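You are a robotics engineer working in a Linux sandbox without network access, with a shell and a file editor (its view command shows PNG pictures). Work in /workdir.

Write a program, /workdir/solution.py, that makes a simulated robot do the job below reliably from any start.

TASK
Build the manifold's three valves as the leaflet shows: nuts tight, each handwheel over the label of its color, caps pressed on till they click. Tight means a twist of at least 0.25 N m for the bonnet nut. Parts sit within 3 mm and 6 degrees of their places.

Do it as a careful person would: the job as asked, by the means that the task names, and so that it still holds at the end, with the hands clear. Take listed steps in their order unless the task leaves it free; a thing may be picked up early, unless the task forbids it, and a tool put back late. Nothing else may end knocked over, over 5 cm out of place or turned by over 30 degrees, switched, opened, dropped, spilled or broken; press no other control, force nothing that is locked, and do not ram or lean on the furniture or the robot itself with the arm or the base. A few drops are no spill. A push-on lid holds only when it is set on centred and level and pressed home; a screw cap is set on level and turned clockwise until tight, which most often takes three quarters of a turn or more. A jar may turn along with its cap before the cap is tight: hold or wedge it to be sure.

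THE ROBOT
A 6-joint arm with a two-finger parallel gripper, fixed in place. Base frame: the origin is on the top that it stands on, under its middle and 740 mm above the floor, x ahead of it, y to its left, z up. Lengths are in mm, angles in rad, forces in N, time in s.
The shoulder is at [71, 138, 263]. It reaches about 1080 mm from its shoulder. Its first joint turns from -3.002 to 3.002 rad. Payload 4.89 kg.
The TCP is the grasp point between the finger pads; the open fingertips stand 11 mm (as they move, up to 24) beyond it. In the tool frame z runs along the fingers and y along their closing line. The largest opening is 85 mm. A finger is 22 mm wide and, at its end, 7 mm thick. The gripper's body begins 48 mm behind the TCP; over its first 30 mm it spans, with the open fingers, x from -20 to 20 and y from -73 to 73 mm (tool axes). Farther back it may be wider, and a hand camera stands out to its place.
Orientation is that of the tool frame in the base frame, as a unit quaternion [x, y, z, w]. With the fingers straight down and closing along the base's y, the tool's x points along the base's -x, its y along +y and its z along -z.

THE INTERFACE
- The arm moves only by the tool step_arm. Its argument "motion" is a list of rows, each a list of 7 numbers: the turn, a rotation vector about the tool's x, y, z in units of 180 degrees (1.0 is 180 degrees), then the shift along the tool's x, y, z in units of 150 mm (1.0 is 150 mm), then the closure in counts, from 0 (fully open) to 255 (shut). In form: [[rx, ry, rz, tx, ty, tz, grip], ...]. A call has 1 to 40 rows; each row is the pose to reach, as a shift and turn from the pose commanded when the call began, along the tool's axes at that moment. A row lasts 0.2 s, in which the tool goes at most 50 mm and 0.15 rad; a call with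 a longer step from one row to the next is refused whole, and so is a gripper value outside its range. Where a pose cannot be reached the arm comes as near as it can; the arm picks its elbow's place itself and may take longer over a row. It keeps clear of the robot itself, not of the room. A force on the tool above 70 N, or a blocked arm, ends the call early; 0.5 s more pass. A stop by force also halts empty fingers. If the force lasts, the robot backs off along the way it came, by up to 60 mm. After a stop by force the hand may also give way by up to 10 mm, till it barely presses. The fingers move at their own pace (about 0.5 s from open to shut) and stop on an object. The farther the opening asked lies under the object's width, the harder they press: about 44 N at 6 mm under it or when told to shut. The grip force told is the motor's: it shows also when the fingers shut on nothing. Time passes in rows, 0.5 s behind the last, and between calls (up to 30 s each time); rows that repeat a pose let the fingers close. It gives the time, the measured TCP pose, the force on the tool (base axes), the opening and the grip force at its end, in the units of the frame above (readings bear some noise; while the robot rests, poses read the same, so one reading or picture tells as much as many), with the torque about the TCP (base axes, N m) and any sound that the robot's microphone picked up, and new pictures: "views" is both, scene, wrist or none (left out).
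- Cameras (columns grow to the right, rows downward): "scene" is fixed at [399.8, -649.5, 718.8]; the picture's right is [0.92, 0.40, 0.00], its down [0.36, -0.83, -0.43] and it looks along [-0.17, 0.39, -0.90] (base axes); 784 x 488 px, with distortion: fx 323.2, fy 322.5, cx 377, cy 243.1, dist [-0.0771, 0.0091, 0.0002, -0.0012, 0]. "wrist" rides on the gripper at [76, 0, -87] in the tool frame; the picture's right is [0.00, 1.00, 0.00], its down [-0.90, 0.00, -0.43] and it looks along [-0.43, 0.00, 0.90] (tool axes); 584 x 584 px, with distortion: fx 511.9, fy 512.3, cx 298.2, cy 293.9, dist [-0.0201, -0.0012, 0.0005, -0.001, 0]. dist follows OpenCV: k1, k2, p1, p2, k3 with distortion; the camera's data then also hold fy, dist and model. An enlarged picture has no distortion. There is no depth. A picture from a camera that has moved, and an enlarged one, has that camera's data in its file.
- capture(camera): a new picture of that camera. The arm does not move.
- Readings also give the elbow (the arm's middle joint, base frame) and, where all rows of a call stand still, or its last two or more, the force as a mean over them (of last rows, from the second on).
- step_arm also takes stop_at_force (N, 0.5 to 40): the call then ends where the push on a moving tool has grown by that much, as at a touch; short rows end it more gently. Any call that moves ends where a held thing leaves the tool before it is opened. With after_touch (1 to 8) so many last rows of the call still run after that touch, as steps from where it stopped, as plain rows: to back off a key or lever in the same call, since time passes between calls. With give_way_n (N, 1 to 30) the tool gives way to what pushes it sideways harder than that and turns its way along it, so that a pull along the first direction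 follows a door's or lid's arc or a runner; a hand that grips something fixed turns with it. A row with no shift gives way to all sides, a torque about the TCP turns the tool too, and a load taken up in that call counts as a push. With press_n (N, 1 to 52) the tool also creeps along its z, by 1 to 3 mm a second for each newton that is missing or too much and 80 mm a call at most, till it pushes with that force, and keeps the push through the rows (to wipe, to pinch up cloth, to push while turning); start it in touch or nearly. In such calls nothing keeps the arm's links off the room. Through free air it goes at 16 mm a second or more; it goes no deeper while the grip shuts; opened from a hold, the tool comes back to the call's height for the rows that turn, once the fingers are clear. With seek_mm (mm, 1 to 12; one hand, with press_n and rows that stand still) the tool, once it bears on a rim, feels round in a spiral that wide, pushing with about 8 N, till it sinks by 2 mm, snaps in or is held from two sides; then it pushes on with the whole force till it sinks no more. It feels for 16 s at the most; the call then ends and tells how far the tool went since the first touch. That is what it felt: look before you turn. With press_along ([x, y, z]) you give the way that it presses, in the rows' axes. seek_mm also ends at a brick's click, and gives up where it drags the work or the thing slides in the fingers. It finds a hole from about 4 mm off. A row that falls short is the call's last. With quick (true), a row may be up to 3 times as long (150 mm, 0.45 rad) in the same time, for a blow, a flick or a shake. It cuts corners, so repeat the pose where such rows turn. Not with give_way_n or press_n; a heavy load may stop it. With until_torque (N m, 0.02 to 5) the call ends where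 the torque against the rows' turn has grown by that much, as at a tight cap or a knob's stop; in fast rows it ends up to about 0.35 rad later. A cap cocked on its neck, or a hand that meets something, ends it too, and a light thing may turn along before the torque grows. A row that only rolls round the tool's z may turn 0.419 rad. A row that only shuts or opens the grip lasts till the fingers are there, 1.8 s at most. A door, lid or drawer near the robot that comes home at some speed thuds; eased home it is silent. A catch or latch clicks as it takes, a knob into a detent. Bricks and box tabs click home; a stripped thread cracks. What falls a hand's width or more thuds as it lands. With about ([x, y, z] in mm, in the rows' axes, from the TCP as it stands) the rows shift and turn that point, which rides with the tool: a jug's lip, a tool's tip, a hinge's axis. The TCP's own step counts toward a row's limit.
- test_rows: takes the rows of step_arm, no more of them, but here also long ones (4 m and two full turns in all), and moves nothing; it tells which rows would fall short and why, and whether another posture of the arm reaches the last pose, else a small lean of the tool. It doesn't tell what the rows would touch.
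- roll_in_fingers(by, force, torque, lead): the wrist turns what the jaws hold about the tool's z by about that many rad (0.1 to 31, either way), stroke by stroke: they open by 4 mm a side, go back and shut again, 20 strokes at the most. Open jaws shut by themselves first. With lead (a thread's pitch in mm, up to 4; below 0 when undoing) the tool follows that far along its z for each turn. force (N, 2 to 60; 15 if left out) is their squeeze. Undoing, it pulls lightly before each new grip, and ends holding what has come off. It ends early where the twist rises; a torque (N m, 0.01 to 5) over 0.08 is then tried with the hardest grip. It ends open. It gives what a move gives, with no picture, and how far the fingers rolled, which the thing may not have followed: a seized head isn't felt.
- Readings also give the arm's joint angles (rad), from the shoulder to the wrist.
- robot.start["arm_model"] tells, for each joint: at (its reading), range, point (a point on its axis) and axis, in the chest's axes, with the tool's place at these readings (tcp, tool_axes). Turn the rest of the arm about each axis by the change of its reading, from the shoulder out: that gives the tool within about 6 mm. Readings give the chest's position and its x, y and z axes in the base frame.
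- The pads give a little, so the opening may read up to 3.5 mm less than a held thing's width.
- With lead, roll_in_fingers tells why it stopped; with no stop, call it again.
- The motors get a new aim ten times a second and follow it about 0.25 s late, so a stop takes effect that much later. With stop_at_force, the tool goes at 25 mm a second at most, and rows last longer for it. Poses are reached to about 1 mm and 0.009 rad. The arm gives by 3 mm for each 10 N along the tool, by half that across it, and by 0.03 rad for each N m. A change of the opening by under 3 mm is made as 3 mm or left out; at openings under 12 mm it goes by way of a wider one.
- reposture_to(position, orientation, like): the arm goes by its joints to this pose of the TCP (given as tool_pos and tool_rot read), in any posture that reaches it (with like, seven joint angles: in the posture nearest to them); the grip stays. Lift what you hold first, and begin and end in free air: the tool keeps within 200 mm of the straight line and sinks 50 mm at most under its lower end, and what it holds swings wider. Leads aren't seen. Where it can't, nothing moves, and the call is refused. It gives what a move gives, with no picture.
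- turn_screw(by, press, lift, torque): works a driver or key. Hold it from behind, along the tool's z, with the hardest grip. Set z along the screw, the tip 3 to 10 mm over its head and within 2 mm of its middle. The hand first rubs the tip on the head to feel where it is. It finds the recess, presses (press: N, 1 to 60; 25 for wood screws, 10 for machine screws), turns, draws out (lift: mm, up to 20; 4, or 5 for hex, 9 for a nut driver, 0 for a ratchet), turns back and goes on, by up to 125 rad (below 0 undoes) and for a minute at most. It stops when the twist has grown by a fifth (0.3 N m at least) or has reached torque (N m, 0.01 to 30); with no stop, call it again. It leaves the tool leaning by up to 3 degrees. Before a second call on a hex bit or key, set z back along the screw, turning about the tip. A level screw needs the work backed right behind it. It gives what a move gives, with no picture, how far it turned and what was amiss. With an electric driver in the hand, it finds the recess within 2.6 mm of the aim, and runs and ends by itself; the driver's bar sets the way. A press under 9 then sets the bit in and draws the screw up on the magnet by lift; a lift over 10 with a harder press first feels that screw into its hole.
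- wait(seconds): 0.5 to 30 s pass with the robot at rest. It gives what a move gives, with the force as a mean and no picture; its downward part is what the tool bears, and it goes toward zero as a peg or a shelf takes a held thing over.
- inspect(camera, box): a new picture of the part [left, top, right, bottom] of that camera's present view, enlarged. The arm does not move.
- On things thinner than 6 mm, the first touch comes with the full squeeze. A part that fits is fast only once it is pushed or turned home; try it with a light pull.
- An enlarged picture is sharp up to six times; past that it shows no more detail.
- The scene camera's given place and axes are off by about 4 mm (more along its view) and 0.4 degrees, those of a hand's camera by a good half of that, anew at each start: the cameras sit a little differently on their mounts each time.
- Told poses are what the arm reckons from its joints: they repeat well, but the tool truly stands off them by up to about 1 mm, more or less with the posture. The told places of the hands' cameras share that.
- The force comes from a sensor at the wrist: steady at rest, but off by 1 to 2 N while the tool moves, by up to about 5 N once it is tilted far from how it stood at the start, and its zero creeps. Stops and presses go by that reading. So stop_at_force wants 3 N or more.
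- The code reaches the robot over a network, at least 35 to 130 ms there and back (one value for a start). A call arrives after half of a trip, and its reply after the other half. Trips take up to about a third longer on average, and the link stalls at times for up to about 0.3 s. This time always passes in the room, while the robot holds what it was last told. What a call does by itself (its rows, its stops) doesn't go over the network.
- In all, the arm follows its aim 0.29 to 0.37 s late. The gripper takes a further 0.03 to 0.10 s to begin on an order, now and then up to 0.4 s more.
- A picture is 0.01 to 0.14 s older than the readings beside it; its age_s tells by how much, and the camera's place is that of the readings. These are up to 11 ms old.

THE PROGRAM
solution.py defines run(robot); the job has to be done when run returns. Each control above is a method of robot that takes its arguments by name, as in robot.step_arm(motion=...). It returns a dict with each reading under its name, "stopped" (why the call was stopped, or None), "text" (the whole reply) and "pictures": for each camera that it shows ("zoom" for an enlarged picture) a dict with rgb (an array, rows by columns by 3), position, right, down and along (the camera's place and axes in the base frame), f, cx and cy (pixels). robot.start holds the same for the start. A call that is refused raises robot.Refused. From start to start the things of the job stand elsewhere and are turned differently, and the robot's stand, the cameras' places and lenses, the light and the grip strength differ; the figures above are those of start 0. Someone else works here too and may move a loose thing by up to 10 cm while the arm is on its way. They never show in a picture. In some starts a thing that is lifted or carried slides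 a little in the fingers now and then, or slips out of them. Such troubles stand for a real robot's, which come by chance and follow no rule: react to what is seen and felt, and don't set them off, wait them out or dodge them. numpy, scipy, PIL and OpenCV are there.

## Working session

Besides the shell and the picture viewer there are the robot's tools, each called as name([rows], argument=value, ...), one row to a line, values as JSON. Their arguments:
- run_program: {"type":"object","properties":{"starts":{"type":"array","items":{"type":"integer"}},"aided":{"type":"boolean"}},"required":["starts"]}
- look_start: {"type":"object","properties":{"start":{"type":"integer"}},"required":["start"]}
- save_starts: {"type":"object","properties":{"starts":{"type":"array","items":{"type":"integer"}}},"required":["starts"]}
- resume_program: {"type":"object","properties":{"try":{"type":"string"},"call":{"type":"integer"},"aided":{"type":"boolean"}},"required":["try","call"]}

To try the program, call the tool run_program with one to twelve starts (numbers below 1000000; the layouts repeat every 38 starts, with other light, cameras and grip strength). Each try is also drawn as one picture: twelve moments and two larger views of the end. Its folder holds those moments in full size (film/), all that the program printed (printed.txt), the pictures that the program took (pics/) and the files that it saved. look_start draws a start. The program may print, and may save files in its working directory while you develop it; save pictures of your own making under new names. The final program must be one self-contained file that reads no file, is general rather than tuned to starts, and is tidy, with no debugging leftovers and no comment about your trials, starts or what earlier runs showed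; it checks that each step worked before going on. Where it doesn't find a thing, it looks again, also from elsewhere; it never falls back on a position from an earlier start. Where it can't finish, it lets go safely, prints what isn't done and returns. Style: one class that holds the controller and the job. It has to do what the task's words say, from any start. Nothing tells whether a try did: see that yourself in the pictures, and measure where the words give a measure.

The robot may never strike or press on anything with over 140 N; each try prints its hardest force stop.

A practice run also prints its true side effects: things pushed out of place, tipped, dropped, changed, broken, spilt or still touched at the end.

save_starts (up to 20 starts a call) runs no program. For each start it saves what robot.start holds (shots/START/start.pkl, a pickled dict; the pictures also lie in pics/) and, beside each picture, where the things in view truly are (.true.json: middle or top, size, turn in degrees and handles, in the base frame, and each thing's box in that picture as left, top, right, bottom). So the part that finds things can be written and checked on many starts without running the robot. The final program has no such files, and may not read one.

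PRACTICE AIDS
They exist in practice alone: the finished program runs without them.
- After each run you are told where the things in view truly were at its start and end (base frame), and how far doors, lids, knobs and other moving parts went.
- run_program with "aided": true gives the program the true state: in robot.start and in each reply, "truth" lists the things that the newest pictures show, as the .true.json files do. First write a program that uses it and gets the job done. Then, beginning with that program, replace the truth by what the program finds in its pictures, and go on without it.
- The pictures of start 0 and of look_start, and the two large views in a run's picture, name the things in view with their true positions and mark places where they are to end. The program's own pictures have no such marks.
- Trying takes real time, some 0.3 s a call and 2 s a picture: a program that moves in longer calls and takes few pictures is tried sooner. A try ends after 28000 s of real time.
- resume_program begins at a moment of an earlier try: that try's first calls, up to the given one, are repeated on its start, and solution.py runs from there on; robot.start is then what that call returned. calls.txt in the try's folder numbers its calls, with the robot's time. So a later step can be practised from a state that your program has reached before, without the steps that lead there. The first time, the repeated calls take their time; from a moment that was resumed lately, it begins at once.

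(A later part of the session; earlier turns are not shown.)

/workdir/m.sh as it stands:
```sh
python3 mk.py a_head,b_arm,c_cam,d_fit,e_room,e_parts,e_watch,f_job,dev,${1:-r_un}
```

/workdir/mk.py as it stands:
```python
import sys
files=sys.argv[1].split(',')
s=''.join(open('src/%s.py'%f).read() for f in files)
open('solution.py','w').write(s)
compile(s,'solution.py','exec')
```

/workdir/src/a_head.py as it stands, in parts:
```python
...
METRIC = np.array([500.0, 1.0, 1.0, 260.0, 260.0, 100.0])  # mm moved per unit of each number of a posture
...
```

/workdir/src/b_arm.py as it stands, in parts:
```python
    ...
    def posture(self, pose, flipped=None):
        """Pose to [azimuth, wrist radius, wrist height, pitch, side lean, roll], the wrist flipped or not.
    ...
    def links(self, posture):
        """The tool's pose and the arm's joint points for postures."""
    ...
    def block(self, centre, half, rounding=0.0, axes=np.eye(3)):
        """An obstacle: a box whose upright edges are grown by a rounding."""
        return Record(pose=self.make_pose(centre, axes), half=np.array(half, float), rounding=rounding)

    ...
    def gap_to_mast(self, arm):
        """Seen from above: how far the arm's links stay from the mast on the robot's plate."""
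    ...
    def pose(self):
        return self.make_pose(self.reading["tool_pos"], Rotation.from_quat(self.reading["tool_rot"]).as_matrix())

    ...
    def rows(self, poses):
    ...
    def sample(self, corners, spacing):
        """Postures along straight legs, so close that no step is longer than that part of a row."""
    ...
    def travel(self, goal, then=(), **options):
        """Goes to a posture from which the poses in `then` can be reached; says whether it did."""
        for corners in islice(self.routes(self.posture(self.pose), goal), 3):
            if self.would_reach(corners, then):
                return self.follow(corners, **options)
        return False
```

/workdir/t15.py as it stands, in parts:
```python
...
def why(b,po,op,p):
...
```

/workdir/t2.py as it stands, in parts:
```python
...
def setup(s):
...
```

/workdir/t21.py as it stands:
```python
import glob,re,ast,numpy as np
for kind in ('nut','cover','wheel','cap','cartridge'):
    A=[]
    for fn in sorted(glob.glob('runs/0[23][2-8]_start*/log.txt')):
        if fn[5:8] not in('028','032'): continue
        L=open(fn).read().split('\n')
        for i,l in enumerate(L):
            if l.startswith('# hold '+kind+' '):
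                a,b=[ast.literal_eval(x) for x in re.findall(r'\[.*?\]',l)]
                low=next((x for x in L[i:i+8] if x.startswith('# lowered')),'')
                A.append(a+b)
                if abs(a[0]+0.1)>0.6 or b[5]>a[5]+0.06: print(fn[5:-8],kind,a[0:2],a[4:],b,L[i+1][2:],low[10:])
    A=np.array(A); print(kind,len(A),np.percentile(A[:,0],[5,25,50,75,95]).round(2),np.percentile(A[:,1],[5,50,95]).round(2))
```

```bash
cd /workdir && cat > t22.py <<'E'
from t15 import *
b=setup(17); p=min(b.parts,key=lambda p:np.linalg.norm(p.pose[:2,3]-(-193,-497)))
b.parts=[q for q in b.parts if q is p or q.kind in('wheel','cap')]
print(b.base,b.side_offset,b.upper_arm,b.forearm)
for po in ([-2.59, 304.72, -103.12, 0.53, 0.74, -0.86],[-2.56, 300.41, -105.36, 0.58, 0.67, 2.39],[-2.6, 316.32, -97.53, 0.43, 0.79, 2.15]):
    po=np.array(po); a=b.links(po[None]); print(why(b,po,57,p)); print(a.elbow.round(),a.wrist1.round(),a.wrist2.round(),a.pose[0,:3,3].round(), a.across.round(2))
E
python3 t22.py; grep -h "would fall" runs/032_start*/log.txt | cut -c1-60,120-260 | sed 's/row [0-9, ]*(//' | head -30; grep -c "would fall" runs/032_start*/log.txt
```

```text
[ 60.1   0.  263.2] 134.00968000000006 424.99454278465345 391.9071587691607
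10 w2 [407, -67, 58] 11 [-4, 36, -5, 8] [0, 247, 134] mast 5 reach 1
[[-206. -163.  552.]] [[-199. -160.  160.]] [[-129. -274.  160.]] [-194. -505.   56.] [[ 0.52 -0.85  0.  ]]
7 [4, -36, -5, 8] [0, 247, 134] 9 w2 [407, -67, 58] mast 5 reach 1
[[-202. -173.  550.]] [[-191. -165.  158.]] [[-117. -277.  158.]] [-192. -506.   54.] [[ 0.55 -0.84  0.  ]]
10 [4, -36, -5, 8] [0, 247, 134] 21 w2 [407, -67, 58] mast 3 reach 1
[[-203. -158.  557.]] [[-211. -163.  166.]] [[-142. -278.  166.]] [-192. -509.   52.] [[ 0.52 -0.86  0.  ]]
263 test_rows {'motion': 35}  would fall short: row 32, 33, by 7.0 mm and 0.07 rad; no clear posture reaches the last pose from here)
264 test_rows {'motion': 38}  would fall short: row 24, 25,  the arm would meet the robot's body; short by 11.0 mm and 0.105 rad; no clear posture reaches the last pose from here)
265 test_rows {'motion': 35}  would fall short: row 33, 34, .0 mm and 0.035 rad; no clear posture reaches the last pose from here)
307 test_rows {'motion': 36}  would fall short: row 34, 35, 3.0 mm and 0.105 rad; no clear posture reaches the last pose from here)
308 test_rows {'motion': 30}  would fall short: row 27, 28, by 12.0 mm and 0.07 rad; no clear posture reaches the last pose from here)
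312 test_rows {'motion': 40}  would fall short: m and 0.052 rad; no clear posture reaches the last pose from here)
313 test_rows {'motion': 35}  would fall short: row 22, 23, robot's body; short by 12.0 mm and 0.14 rad; no clear posture reaches the last pose from here)
314 test_rows {'motion': 33}  would fall short: m and 0.14 rad; no clear posture reaches the last pose from here)
315 test_rows {'motion': 29}  would fall short: row 26, 27, by 13.0 mm and 0.087 rad; no clear posture reaches the last pose from here)
316 test_rows {'motion': 36}  would fall short: row 31, 32, ; short by 30.0 mm and 0.314 rad; no clear posture reaches the last pose from here; it does with the tool turned by [0.192, -0.122, 0.122] ra
317 test_rows {'motion': 35}  would fall short: row 13, 14, robot's body; short by 11.0 mm and 0.14 rad; no clear posture reaches the last pose from here; it does with the tool turned by [0.192, -0.122
321 test_rows {'motion': 37}  would fall short: mm and 0.192 rad; no clear posture reaches the last pose from here)
322 test_rows {'motion': 33}  would fall short: row 31, 32, .0 mm and 0.07 rad; no clear posture reaches the last pose from here)
323 test_rows {'motion': 29}  would fall short: row 24, 25, ; short by 5.0 mm and 0.087 rad; no clear posture reaches the last pose from here)
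324 test_rows {'motion': 39}  would fall short: row 20: the arm would meet the robot's body; short by 19.0 mm and 0.07 rad; no clear posture reaches the last pose from here)
325 test_rows {'motion': 36}  would fall short: m and 0.175 rad; another posture of the arm reaches the last pose)
326 test_rows {'motion': 35}  would fall short: m and 0.349 rad; another posture of the arm reaches the last pose)
327 test_rows {'motion': 34}  would fall short: row 8, 28, 2short by 14.0 mm and 0.105 rad; no clear posture reaches the last pose from here)
328 test_rows {'motion': 38}  would fall short: row 20, 21, ort by 18.0 mm and 0.017 rad; no clear posture reaches the last pose from here)
234 test_rows {'motion': 34}  would fall short: row 0 mm and 2.339 rad; no clear posture reaches the last pose from here; it does with the tool turned by [-0.035, 0.471, 0.209] rad about the ba
235 test_rows {'motion': 31}  would fall short: row  mm and 1.204 rad; no clear posture reaches the last pose from here; it does with the tool turned by [-0.035, 0.471, 0.209] rad about the bas
336 test_rows {'motion': 40}  would fall short: m and 0.07 rad; another posture of the arm reaches the last pose)
337 test_rows {'motion': 36}  would fall short: row 33, 34, 8.0 mm and 0.297 rad; another posture of the arm reaches the last pose)
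338 test_rows {'motion': 39}  would fall short: row nd 1.292 rad; no clear posture reaches the last pose from here; it does with the tool turned by [-0.489, 0.157, 0.087] rad about the base axe
339 test_rows {'motion': 33}  would fall short: row nd 1.326 rad; no clear posture reaches the last pose from here; it does with the tool turned by [-0.489, 0.157, 0.087] rad about the base axe
runs/032_start11/log.txt:0
runs/032_start14/log.txt:0
runs/032_start16/log.txt:0
runs/032_start17/log.txt:19
runs/032_start18/log.txt:0
runs/032_start20/log.txt:0
runs/032_start21/log.txt:2
runs/032_start22/log.txt:0
runs/032_start23/log.txt:0
runs/032_start24/log.txt:0
runs/032_start25/log.txt:0
runs/032_start6/log.txt:4
```

```bash
cd /workdir && ls runs | grep -E "^0(29|30|31)" ; ls -t *.py | head -20; grep -h "would fall" runs/032_start17/log.txt | sed 's/the arm would meet the robot.s body/BODY/; s/would fall short//; s/test_rows {.motion.://' | cut -c1-170; sed -n 441,454p runs/032_start17/log.txt | cut -c1-120; grep -h "would fall" runs/032_start6/log.txt runs/032_start21/log.txt | sed 's/row [0-9, ]*(//' | cut -c1-160
```

```text
029_start17
030_start17
030_start18
030_start21
031_start18
t22.py
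t21.py
solution.py
t2.py
t20.py
t15.py
t26.py
ed.py
pv.py
t25.py
t24.py
t23.py
t19.py
t18.py
t17.py
t16.py
summ.py
t14.py
t7.py
t13.py
263  35}  : row 32, 33, 34, 35 (row 32: BODY; short by 7.0 mm and 0.07 rad; no clear posture reaches the last pose from here)
264  38}  : row 24, 25, 26, 27, 28, 29, 30, 31, 32, 33, 34, 35, 36, 37, 38 (row 24: BODY; short by 11.0 mm and 0.105 rad; no clear posture reaches the last pose from here
265  35}  : row 33, 34, 35 (row 33: BODY; short by 6.0 mm and 0.035 rad; no clear posture reaches the last pose from here)
307  36}  : row 34, 35, 36 (row 34: BODY; short by 13.0 mm and 0.105 rad; no clear posture reaches the last pose from here)
308  30}  : row 27, 28, 29, 30 (row 27: BODY; short by 12.0 mm and 0.07 rad; no clear posture reaches the last pose from here)
312  40}  : row 39, 40 (row 39: BODY; short by 9.0 mm and 0.052 rad; no clear posture reaches the last pose from here)
313  35}  : row 22, 23, 24, 25, 26, 27, 33, 34, 35 (row 22: BODY; short by 12.0 mm and 0.14 rad; no clear posture reaches the last pose from here)
314  33}  : row 32, 33 (row 32: BODY; short by 9.0 mm and 0.14 rad; no clear posture reaches the last pose from here)
315  29}  : row 26, 27, 28, 29 (row 26: BODY; short by 13.0 mm and 0.087 rad; no clear posture reaches the last pose from here)
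316  36}  : row 31, 32, 33, 34, 35, 36 (row 31: BODY; short by 30.0 mm and 0.314 rad; no clear posture reaches the last pose from here; it does with the tool turned by [0
317  35}  : row 13, 14, 15, 16, 17, 32, 33, 34, 35 (row 13: BODY; short by 11.0 mm and 0.14 rad; no clear posture reaches the last pose from here; it does with the tool t
321  37}  : row 36, 37 (row 36: BODY; short by 19.0 mm and 0.192 rad; no clear posture reaches the last pose from here)
322  33}  : row 31, 32, 33 (row 31: BODY; short by 6.0 mm and 0.07 rad; no clear posture reaches the last pose from here)
323  29}  : row 24, 25, 26, 27, 28, 29 (row 24: BODY; short by 5.0 mm and 0.087 rad; no clear posture reaches the last pose from here)
324  39}  : row 20, 21, 22, 23, 24, 25, 26, 27, 28, 29, 30, 31, 32, 33, 34, 35, 36, 37, 38, 39 (row 20: BODY; short by 19.0 mm and 0.07 rad; no clear posture reaches the 
325  36}  : row 35, 36 (row 35: BODY; short by 8.0 mm and 0.175 rad; another posture of the arm reaches the last pose)
326  35}  : row 34, 35 (row 34: BODY; short by 9.0 mm and 0.349 rad; another posture of the arm reaches the last pose)
327  34}  : row 8, 28, 29, 30, 31, 34 (row 8: BODY; short by 14.0 mm and 0.105 rad; no clear posture reaches the last pose from here)
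328  38}  : row 20, 21, 22, 23, 38 (row 20: BODY; short by 18.0 mm and 0.017 rad; no clear posture reaches the last pose from here)
# pick cover [-193.14, -497.58, 0.2] 1.0
# station True [-2.59, 309.56, -99.16, 0.48, 0.75, 2.22] 42.0 [-0.79, -14.38, 27.0]
321 test_rows {'motion': 37}  would fall short: row 36, 37 (row 36: the arm would meet the robot's body; short by 19.0 m
322 test_rows {'motion': 33}  would fall short: row 31, 32, 33 (row 31: the arm would meet the robot's body; short by 6.
# station True [-2.6, 303.51, -99.01, 0.51, 0.74, -0.88] 42.0 [-0.54, -11.64, 31.56]
323 test_rows {'motion': 29}  would fall short: row 24, 25, 26, 27, 28, 29 (row 24: the arm would meet the robot's body;
324 test_rows {'motion': 39}  would fall short: row 20, 21, 22, 23, 24, 25, 26, 27, 28, 29, 30, 31, 32, 33, 34, 35, 36, 
# station True [-2.53, 301.04, -101.86, 0.63, 0.61, 2.47] 45.0 [0.79, -19.28, 29.01]
325 test_rows {'motion': 36}  would fall short: row 35, 36 (row 35: the arm would meet the robot's body; short by 8.0 mm
326 test_rows {'motion': 35}  would fall short: row 34, 35 (row 34: the arm would meet the robot's body; short by 9.0 mm
# station True [-2.54, 298.09, -111.19, 0.65, 0.63, -0.66] 42.0 [0.83, -18.18, 31.66]
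327 test_rows {'motion': 34}  would fall short: row 8, 28, 29, 30, 31, 34 (row 8: the arm would meet the robot's body; s
328 test_rows {'motion': 38}  would fall short: row 20, 21, 22, 23, 38 (row 20: the arm would meet the robot's body; sho
# NOWAY cover [-193.14, -497.58, 0.2]
336 test_rows {'motion': 40}  would fall short: row 38: the arm would meet the robot's body; short by 4.0 mm and 0.07 rad; another posture of the arm reaches th
337 test_rows {'motion': 36}  would fall short: row 33: the arm would meet the robot's body; short by 18.0 mm and 0.297 rad; another posture of the arm reaches 
338 test_rows {'motion': 39}  would fall short: row 38: the arm would meet the robot's body; short by 19.0 mm and 1.292 rad; no clear posture reaches the last p
339 test_rows {'motion': 33}  would fall short: row 32: the arm would meet the robot's body; short by 23.0 mm and 1.326 rad; no clear posture reaches the last p
234 test_rows {'motion': 34}  would fall short: row 33: joint 4 at its end (1 is at the shoulder); short by 28.0 mm and 2.339 rad; no clear posture reaches the 
235 test_rows {'motion': 31}  would fall short: row 30: joint 4 at its end (1 is at the shoulder); short by 7.0 mm and 1.204 rad; no clear posture reaches the l
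```

```bash
cd /workdir && head -c 1500 t25.py; echo ------; head -c 1800 t26.py; ls runs/030_start17 runs/031_start18
```

```text
from t21 import *
Q=[r for r in Rr if r.row and r.row>r.n]
hit=np.array([(r.P[r.row-1]+r.P[r.row-2])/2 for r in Q]); a=b.links(hit); f=(a.wrist1-a.elbow)/b.forearm; c=a.across; u=(a.elbow-b.base)/b.upper_arm
def gaps(x):
    e=a.elbow+x[1]*c+x[3]*f+x[13]*u
    L=[(b.base+138*c,a.elbow+138*c,x[0]),(e,e+120*c,x[2]),(a.elbow+x[4]*f,a.elbow+(x[4]+20)*f,x[5]),(a.elbow,a.wrist1,x[6]),(a.wrist1-x[7]*f,a.wrist1-x[7]*f,x[9]),(a.wrist1+x[10]*c+x[8]*f,a.wrist2,x[11])]
    return np.array([dist(A,B)[0]-R for A,B,R in L])
x0=np.array([55,35,100,0,60,77,53,52,0,85,40,115,30,0.])
ok=gaps(x0).min(0)<12
r=least_squares(lambda x:np.r_[gaps(x).min(0)[ok],0.15*(x-x0)],x0,loss='soft_l1'); x=r.x; print(x.round(1)); g=gaps(x)
for i in range(len(g)):
    s=(g.argmin(0)==i)&ok
    if s.any(): print(i,s.sum(),np.percentile(g[i,s],[0,5,50,95,100]).round(1))
bb=setup(17); bb.parts=[];bb.valves=[];bb.floors=bb.limits=bb.furniture=[];bb.frame=None
print(np.sort(bb.clearance(hit[~ok],85.)).round())
------
from t7 import *
b,ev=builder('runs/028_start21'); ims=[]; seen=set()
for e in ev:
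    w=round(e['width']/8)
    if 'wrist' in e['fn'] and w not in seen:
        seen.add(w); sh=shot_of(b,e); im=sh.rgb*1.5; im[...,0]+=70*b.fingers(sh); im[...,1]+=40*b.covered(sh,[]); ims.append(cv2.resize(np.clip(im,0,255).astype(np.uint8)[292:],(500,250)))
sheet(ims,3)
runs/030_start17:
calls.txt
film
film.png
pics
printed.txt
rays.pkl
solution.py

runs/031_start18:
arm.png
calls.txt
film
film.png
pics
printed.txt
solution.py
```

```bash
cd /workdir && sed -n '/^class Dev/,$p' runs/030_start17/solution.py; sed -n 1,30p t23.py | cut -c1-220; sed -n 258,266p runs/032_start17/calls.txt | cut -c1-150
```

```text
class Dev(ValveBuilder):
    def note(s,*a): pass
    def gap(s,P):
        arm=s.links(P); hand=s.hand_spheres(s.opening); pts=hand[:,:3]@np.swapaxes(arm.pose[:,:3,:3],1,2)+arm.pose[:,None,:3,3]
        A=[arm.wrist1+o*arm.across for o in(-13,55,125)]+[arm.wrist2+o*arm.link for o in(-10,50,110)]
        pts=np.concatenate([pts,np.stack(A,1)],1); R=np.r_[hand[:,3],[40]*6]
        g=np.minimum(s.gap_to_mast(arm),(np.linalg.norm(pts[...,:2]-MAST,axis=-1)-R-36).min(1))
        for bl in s.solids()[:3]: g=np.minimum(g,(s.distance(pts,bl)-R).min(1))
        return np.where(s.in_reach(P,arm)&(arm.pose[:,2,3]>5),g,-99)
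def run(robot):
    b=Dev(robot); b.opening=85.; rng=np.random.default_rng(int(abs(robot.start['tool_pos'][0]*10))); S=b.posture(b.pose); out=[]
    while len(out)<350:
        Q=rng.uniform([-2.7,150,-200,-.8,-.9,-2.6],[-1.5,750,330,1.1,.9,2.6])
        g=b.gap(Q[None])[0]
        if not 18<g<32: continue
        G=(b.gap(Q+np.diag(3/METRIC))-g)/3
        if np.abs(G).max()>3: continue
        d=-G/np.linalg.norm(G)+.25*rng.normal(size=6); slope=-d@G
        if slope<.2: continue
        fine=Q+np.arange(0,25)[:,None]*3/slope*d/METRIC
        ok=b.in_reach(fine,b.links(fine)); fine=fine[:ok.cumprod().sum()]
        if len(fine)<18: continue
        E=np.r_[S[0],720,max(Q[2],60),Q[3:]]; F=np.r_[max(Q[0],-2.5),E[1:]]
        c=next((c for c in([S,Q],[S,E,F,Q]) if b.gap(b.sample(c,.5)).min()>14),None)
        if c is None: continue
        way=next((w for w in(b.sample(c,sp) for sp in(2,3,4,5)) if len(w)+len(fine)<=41),None)
        if way is None: continue
        P=np.vstack([way,fine[1:]])
        try: t=robot.test_rows(motion=b.rows(b.links(P).pose))['text']
        except robot.Refused as e: continue
        out.append((P,len(way),t))
    _pickle.dump((robot.start['arm_model'],robot.start['chest position'],out),open('rays.pkl','wb'))
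from t21 import *
free=np.vstack([r.P[r.n-1:(r.row or 99)-1] for r in Rr]); hit=np.array([r.P[r.row-1] for r in Rr if r.row and r.row>r.n]); last=np.array([r.P[r.row-2] for r in Rr if r.row and r.row>r.n])
def pts(P):
    a=b.links(P); z=a.pose[...,:3,2]; f=(a.wrist1-a.elbow)/b.forearm; u=(a.elbow-b.base)/b.upper_arm; c=a.across; o={}
    for t in range(0,451,25):
        for k in (100,138,170): o['up',t,k]=b.base+k*c+t*u
    for k in range(-30,190,20): o['el',0,k]=a.elbow+k*c
    for t in range(20,430,20):
        for k in (-15,7,30): o['fo',t,k]=a.elbow+k*c+t*f
    for k in range(-40,170,20): o['w1',0,k]=a.wrist1+k*c
    for k in range(-40,140,20): o['w2',0,k]=a.wrist2+k*a.link
    for k in range(-30,240,30): o['hand',0,k]=a.wrist2+100*a.link+k*z
    for p in((85,0,-102),(0,50,0),(0,-50,0),(0,55,-60),(0,-55,-60)): o['tool',p,0]=b.apply(np.eye(4),a.pose[:,:3,:3]@np.array(p,float)+a.pose[:,:3,3])
    return list(o),np.stack(list(o.values()),1)
names,F=pts(free); _,H=pts(hit)
def ev(M,tilt=(0,0)):
    D=lambda X: np.linalg.norm(X[...,:2]-M-np.array(tilt)*(X[...,2:]-450),axis=-1)
    R=np.sort(D(F),0)[1]; R=np.where(R>125,-99,R); g=D(H)-R; return R,g
if __name__=='__main__':
  for dx in(-12,-6,0,6,12):
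    print([tuple(np.percentile(ev(MAST+[dx,dy])[1].min(1),[50,85]).round(1).tolist()) for dy in(-12,-6,0,6,12)])
  R,g=ev(MAST); left=g.min(1)<0
  for _ in range(22):
    j=((g<0.5)&left[:,None]).sum(0).argmax(); n=((g[:,j]<.5)&left); print(names[j],R[j].round(),n.sum(),np.percentile(H[n,j,2],[5,95]).round()); left&=~n
  print(left.sum())
258 702.6 s step_arm
259 704.7 s step_arm
260 705.8 s step_arm
261 709.6 s step_arm
262 712.1 s step_arm
263 723.5 s test_rows
264 727.4 s test_rows
265 739.0 s test_rows
266 739.3 s test_rows
```

```bash
cd /workdir && cat > src/r_x.py <<'E'

class Dev(ValveBuilder):
    def note(s,*a): pass
def run(robot):
    b=Dev(robot); b.opening=57.; rng=np.random.default_rng(1); out=[]
    S0=b.posture(b.pose); print(S0)
    way=[S0,np.array([S0[0],520,330,0,0,0]),np.array([-1.6,200,520,0,0,0]),np.array([-1.6,60,560,0,0,0]),np.array([-2.75,60,560,0,0,0])]
    S=np.array([-2.62,380,200,0.3,0.5,0])
    b.limits=[b.block([0,0,100],[1500,1500,140])]
    ok=b.travel(S); print(ok,b.posture(b.pose))
    if not ok: return
    S=b.posture(b.pose)
    while len(out)<500:
        Q=rng.uniform([-2.66,310,-90,0.1,.3,-2.6],[-2.52,420,120,.8,.9,2.6])
        E=rng.uniform([-2.7,250,-150,0.1,.3,Q[5]-.1],[-2.42,330,-60,.9,1.0,Q[5]+.1])
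        if b.gap_to_mast(b.links(Q[None]))[0]<8: continue
        n=int(np.linalg.norm((E-Q)*METRIC*[.6,1,1,.5,.5,1])/4)+2
        way=b.sample([S,Q],3.0); fine=np.linspace(Q,E,min(n,41-len(way)))
        P=np.vstack([way,fine[1:]])
        try: t=robot.test_rows(motion=b.rows(b.links(P).pose))['text']
        except robot.Refused as e: continue
        out.append((P,len(way),t))
    _pickle.dump((robot.start['arm_model'],robot.start['chest position'],out),open('rays.pkl','wb'))
E
sh m.sh r_x
```

```text
(no output)
```

resume_program(try="032_start17", call=83)

```text
start 17: the program crashed; ended at 119 s after 0 calls; force stops 0; side effects: none; picture: runs/033_start17/film.png
truly, at the start (base frame, mm): valve cartridge middle [119.0, -652.0, 32.0], turned 80.0 degrees; chrome cover middle [-193.0, -497.0, 11.0], turned 10.0 degrees; blue handwheel middle [229.0, -347.0, 8.0], turned -119.0 degrees; valve cartridge middle [366.0, -471.0, 32.0], turned -113.0 degrees; chrome cover middle [-229.0, -409.0, 11.0], turned -27.0 degrees; red handwheel middle [-98.0, -404.0, 8.0], turned 141.0 degrees; valve cartridge middle [420.0, -503.0, 32.0], turned 4.0 degrees; chrome cover middle [85.0, -251.0, 11.0], turned -104.0 degrees; green handwheel middle [-23.0, -281.0, 8.0], turned 22.0 degrees; bonnet nut middle [295.0, -456.0, 8.0], turned 150.0 degrees; stem cap middle [159.0, -706.0, 8.0], turned 10.0 degrees; bonnet nut middle [434.0, -816.0, 8.0], turned -125.0 degrees; stem cap middle [87.0, -547.0, 8.0], turned -100.0 degrees; bonnet nut middle [381.0, -701.0, 8.0], turned -179.0 degrees; stem cap middle [71.0, -604.0, 8.0], turned 126.0 degrees
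truly, at the end (base frame, mm): valve cartridge middle [119.0, -652.0, 32.0], turned 80.0 degrees; chrome cover middle [-193.0, -497.0, 11.0], turned 10.0 degrees; blue handwheel middle [229.0, -347.0, 8.0], turned -119.0 degrees; valve cartridge middle [366.0, -471.0, 32.0], turned -113.0 degrees; chrome cover middle [-229.0, -409.0, 11.0], turned -27.0 degrees; red handwheel middle [-98.0, -404.0, 8.0], turned 141.0 degrees; valve cartridge middle [420.0, -503.0, 32.0], turned 4.0 degrees; chrome cover middle [85.0, -251.0, 11.0], turned -104.0 degrees; green handwheel middle [-23.0, -281.0, 8.0], turned 22.0 degrees; bonnet nut middle [295.0, -456.0, 8.0], turned 150.0 degrees; stem cap middle [159.0, -706.0, 8.0], turned 10.0 degrees; bonnet nut middle [434.0, -816.0, 8.0], turned -125.0 degrees; stem cap middle [87.0, -547.0, 8.0], turned -100.0 degrees; bonnet nut middle [381.0, -701.0, 8.0], turned -179.0 degrees; stem cap middle [71.0, -604.0, 8.0], turned 126.0 degrees
Traceback (most recent call last):
  File "solution.py", line 1639, in run
    b=Dev(robot); b.opening=57.; rng=np.random.default_rng(1); out=[]
  File "solution.py", line 88, in __init__
    self.mount = np.linalg.inv(self.pose) @ self.told_place(robot.start["pictures"]["wrist"])
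                                                            ~~~~~~~~~~~~~~~~~~~~~~~^^^^^^^^^
KeyError: 'wrist'
```

```bash
cd /workdir && grep "views" runs/032_start17/log.txt | cut -c1-90 | head -4
```

```text
2 step_arm {'motion': 8, 'views': 'wrist'} 2.5 [182.4, -485.9, 389.8] [-2.1, 1.0, -0.4] [-
4 step_arm {'motion': 14, 'views': 'wrist'} 6.3 [160.6, -361.1, 357.6] [-4.0, -1.5, -2.6] 
6 step_arm {'motion': 8, 'views': 'wrist'} 8.8 [-64.7, -501.5, 356.7] [-4.3, -0.1, -2.3] [
8 step_arm {'motion': 6, 'views': 'wrist'} 10.9 [94.1, -611.2, 390.1] [-3.5, 0.9, -1.6] [-
```

resume_program(try="032_start17", call=2)

```text
start 17: the program ran to its end; ended at 3 s after 0 calls; force stops 0; side effects: none; picture: runs/034_start17/film.png
truly, at the start (base frame, mm): valve cartridge middle [119.0, -652.0, 32.0], turned 80.0 degrees; chrome cover middle [-193.0, -497.0, 11.0], turned 10.0 degrees; blue handwheel middle [229.0, -347.0, 8.0], turned -119.0 degrees; valve cartridge middle [366.0, -471.0, 32.0], turned -113.0 degrees; chrome cover middle [-229.0, -409.0, 11.0], turned -27.0 degrees; red handwheel middle [-98.0, -404.0, 8.0], turned 141.0 degrees; valve cartridge middle [420.0, -503.0, 32.0], turned 4.0 degrees; chrome cover middle [85.0, -251.0, 11.0], turned -104.0 degrees; green handwheel middle [-23.0, -281.0, 8.0], turned 22.0 degrees; bonnet nut middle [295.0, -456.0, 8.0], turned 150.0 degrees; stem cap middle [159.0, -706.0, 8.0], turned 10.0 degrees; bonnet nut middle [434.0, -816.0, 8.0], turned -125.0 degrees; stem cap middle [87.0, -547.0, 8.0], turned -100.0 degrees; bonnet nut middle [381.0, -701.0, 8.0], turned -179.0 degrees; stem cap middle [71.0, -604.0, 8.0], turned 126.0 degrees
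truly, at the end (base frame, mm): valve cartridge middle [119.0, -652.0, 32.0], turned 80.0 degrees; chrome cover middle [-193.0, -497.0, 11.0], turned 10.0 degrees; blue handwheel middle [229.0, -347.0, 8.0], turned -119.0 degrees; valve cartridge middle [366.0, -471.0, 32.0], turned -113.0 degrees; chrome cover middle [-229.0, -409.0, 11.0], turned -27.0 degrees; red handwheel middle [-98.0, -404.0, 8.0], turned 141.0 degrees; valve cartridge middle [420.0, -503.0, 32.0], turned 4.0 degrees; chrome cover middle [85.0, -251.0, 11.0], turned -104.0 degrees; green handwheel middle [-23.0, -281.0, 8.0], turned 22.0 degrees; bonnet nut middle [295.0, -456.0, 8.0], turned 150.0 degrees; stem cap middle [159.0, -706.0, 8.0], turned 10.0 degrees; bonnet nut middle [434.0, -816.0, 8.0], turned -125.0 degrees; stem cap middle [87.0, -547.0, 8.0], turned -100.0 degrees; bonnet nut middle [381.0, -701.0, 8.0], turned -179.0 degrees; stem cap middle [71.0, -604.0, 8.0], turned 126.0 degrees; leaflet middle [-31.0, -703.0, 133.0], turned 135.0 degrees
[-1.40197770e+00  3.65724113e+02  3.30715577e+02  1.58019412e-01
 -4.03658706e-01 -1.95861518e+00]
False [-1.40197770e+00  3.65724113e+02  3.30715577e+02  1.58019412e-01
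 -4.03658706e-01 -1.95861518e+00]
```

```bash
cd /workdir && cat > t22.py <<'E'
from t15 import *
b=setup(17)
for az in (-2.55,-2.6,-2.65,-2.7,-2.8):
  print(az)
  for h in (-100,-50,0,50,100,200):
    print('  ',h,[int(b.gap_to_mast(b.links(np.array([[az,r,h,.4,.6,0]])))[0]) for r in (260,300,340,380,420,500,600,700)])
E
python3 t22.py
```

```text
-2.55
   -100 [-36, 3, 3, 6, 11, 13, 13, 13]
   -50 [-55, -53, -47, -39, -28, -4, 13, 13]
   0 [-72, -84, -99, -89, -72, -38, 7, 13]
   50 [-36, -16, -40, -63, -86, -73, -17, 13]
   100 [-36, 0, 15, -14, -42, -97, -41, 13]
   200 [-36, -6, 15, 15, 13, -38, -83, -2]
-2.6
   -100 [-32, 3, 3, 3, 3, 3, 3, 3]
   -50 [-52, -50, -44, -35, -25, 0, 3, 3]
   0 [-75, -88, -101, -85, -69, -34, 3, 3]
   50 [-32, -20, -44, -67, -89, -69, -14, 3]
   100 [-32, 7, 12, -18, -46, -101, -38, 3]
   200 [-32, 5, 25, 25, 19, -42, -79, 1]
-2.65
   -100 [-28, -7, -7, -7, -7, -7, -7, -7]
   -50 [-47, -45, -39, -31, -20, -7, -7, -7]
   0 [-80, -92, -96, -81, -64, -30, -7, -7]
   50 [-28, -24, -48, -71, -94, -65, -9, -7]
   100 [-28, 11, 7, -22, -50, -98, -33, -7]
   200 [-28, 11, 36, 36, 22, -46, -75, -7]
-2.7
   -100 [-23, -17, -17, -17, -17, -17, -17, -17]
   -50 [-43, -41, -35, -26, -17, -17, -17, -17]
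   0 [-84, -97, -92, -76, -60, -25, -17, -17]
   50 [-23, -29, -53, -76, -98, -60, -17, -17]
   100 [-23, 16, 2, -27, -55, -93, -29, -17]
   200 [-23, 16, 46, 46, 17, -51, -70, -17]
-2.8
   -100 [-37, -37, -37, -37, -37, -37, -37, -37]
   -50 [-37, -37, -37, -37, -37, -37, -37, -37]
   0 [-95, -95, -81, -65, -49, -37, -37, -37]
   50 [-15, -40, -64, -87, -93, -49, -37, -37]
   100 [-12, 23, -8, -38, -66, -82, -37, -37]
   200 [-12, 27, 66, 43, 6, -62, -59, -37]
```

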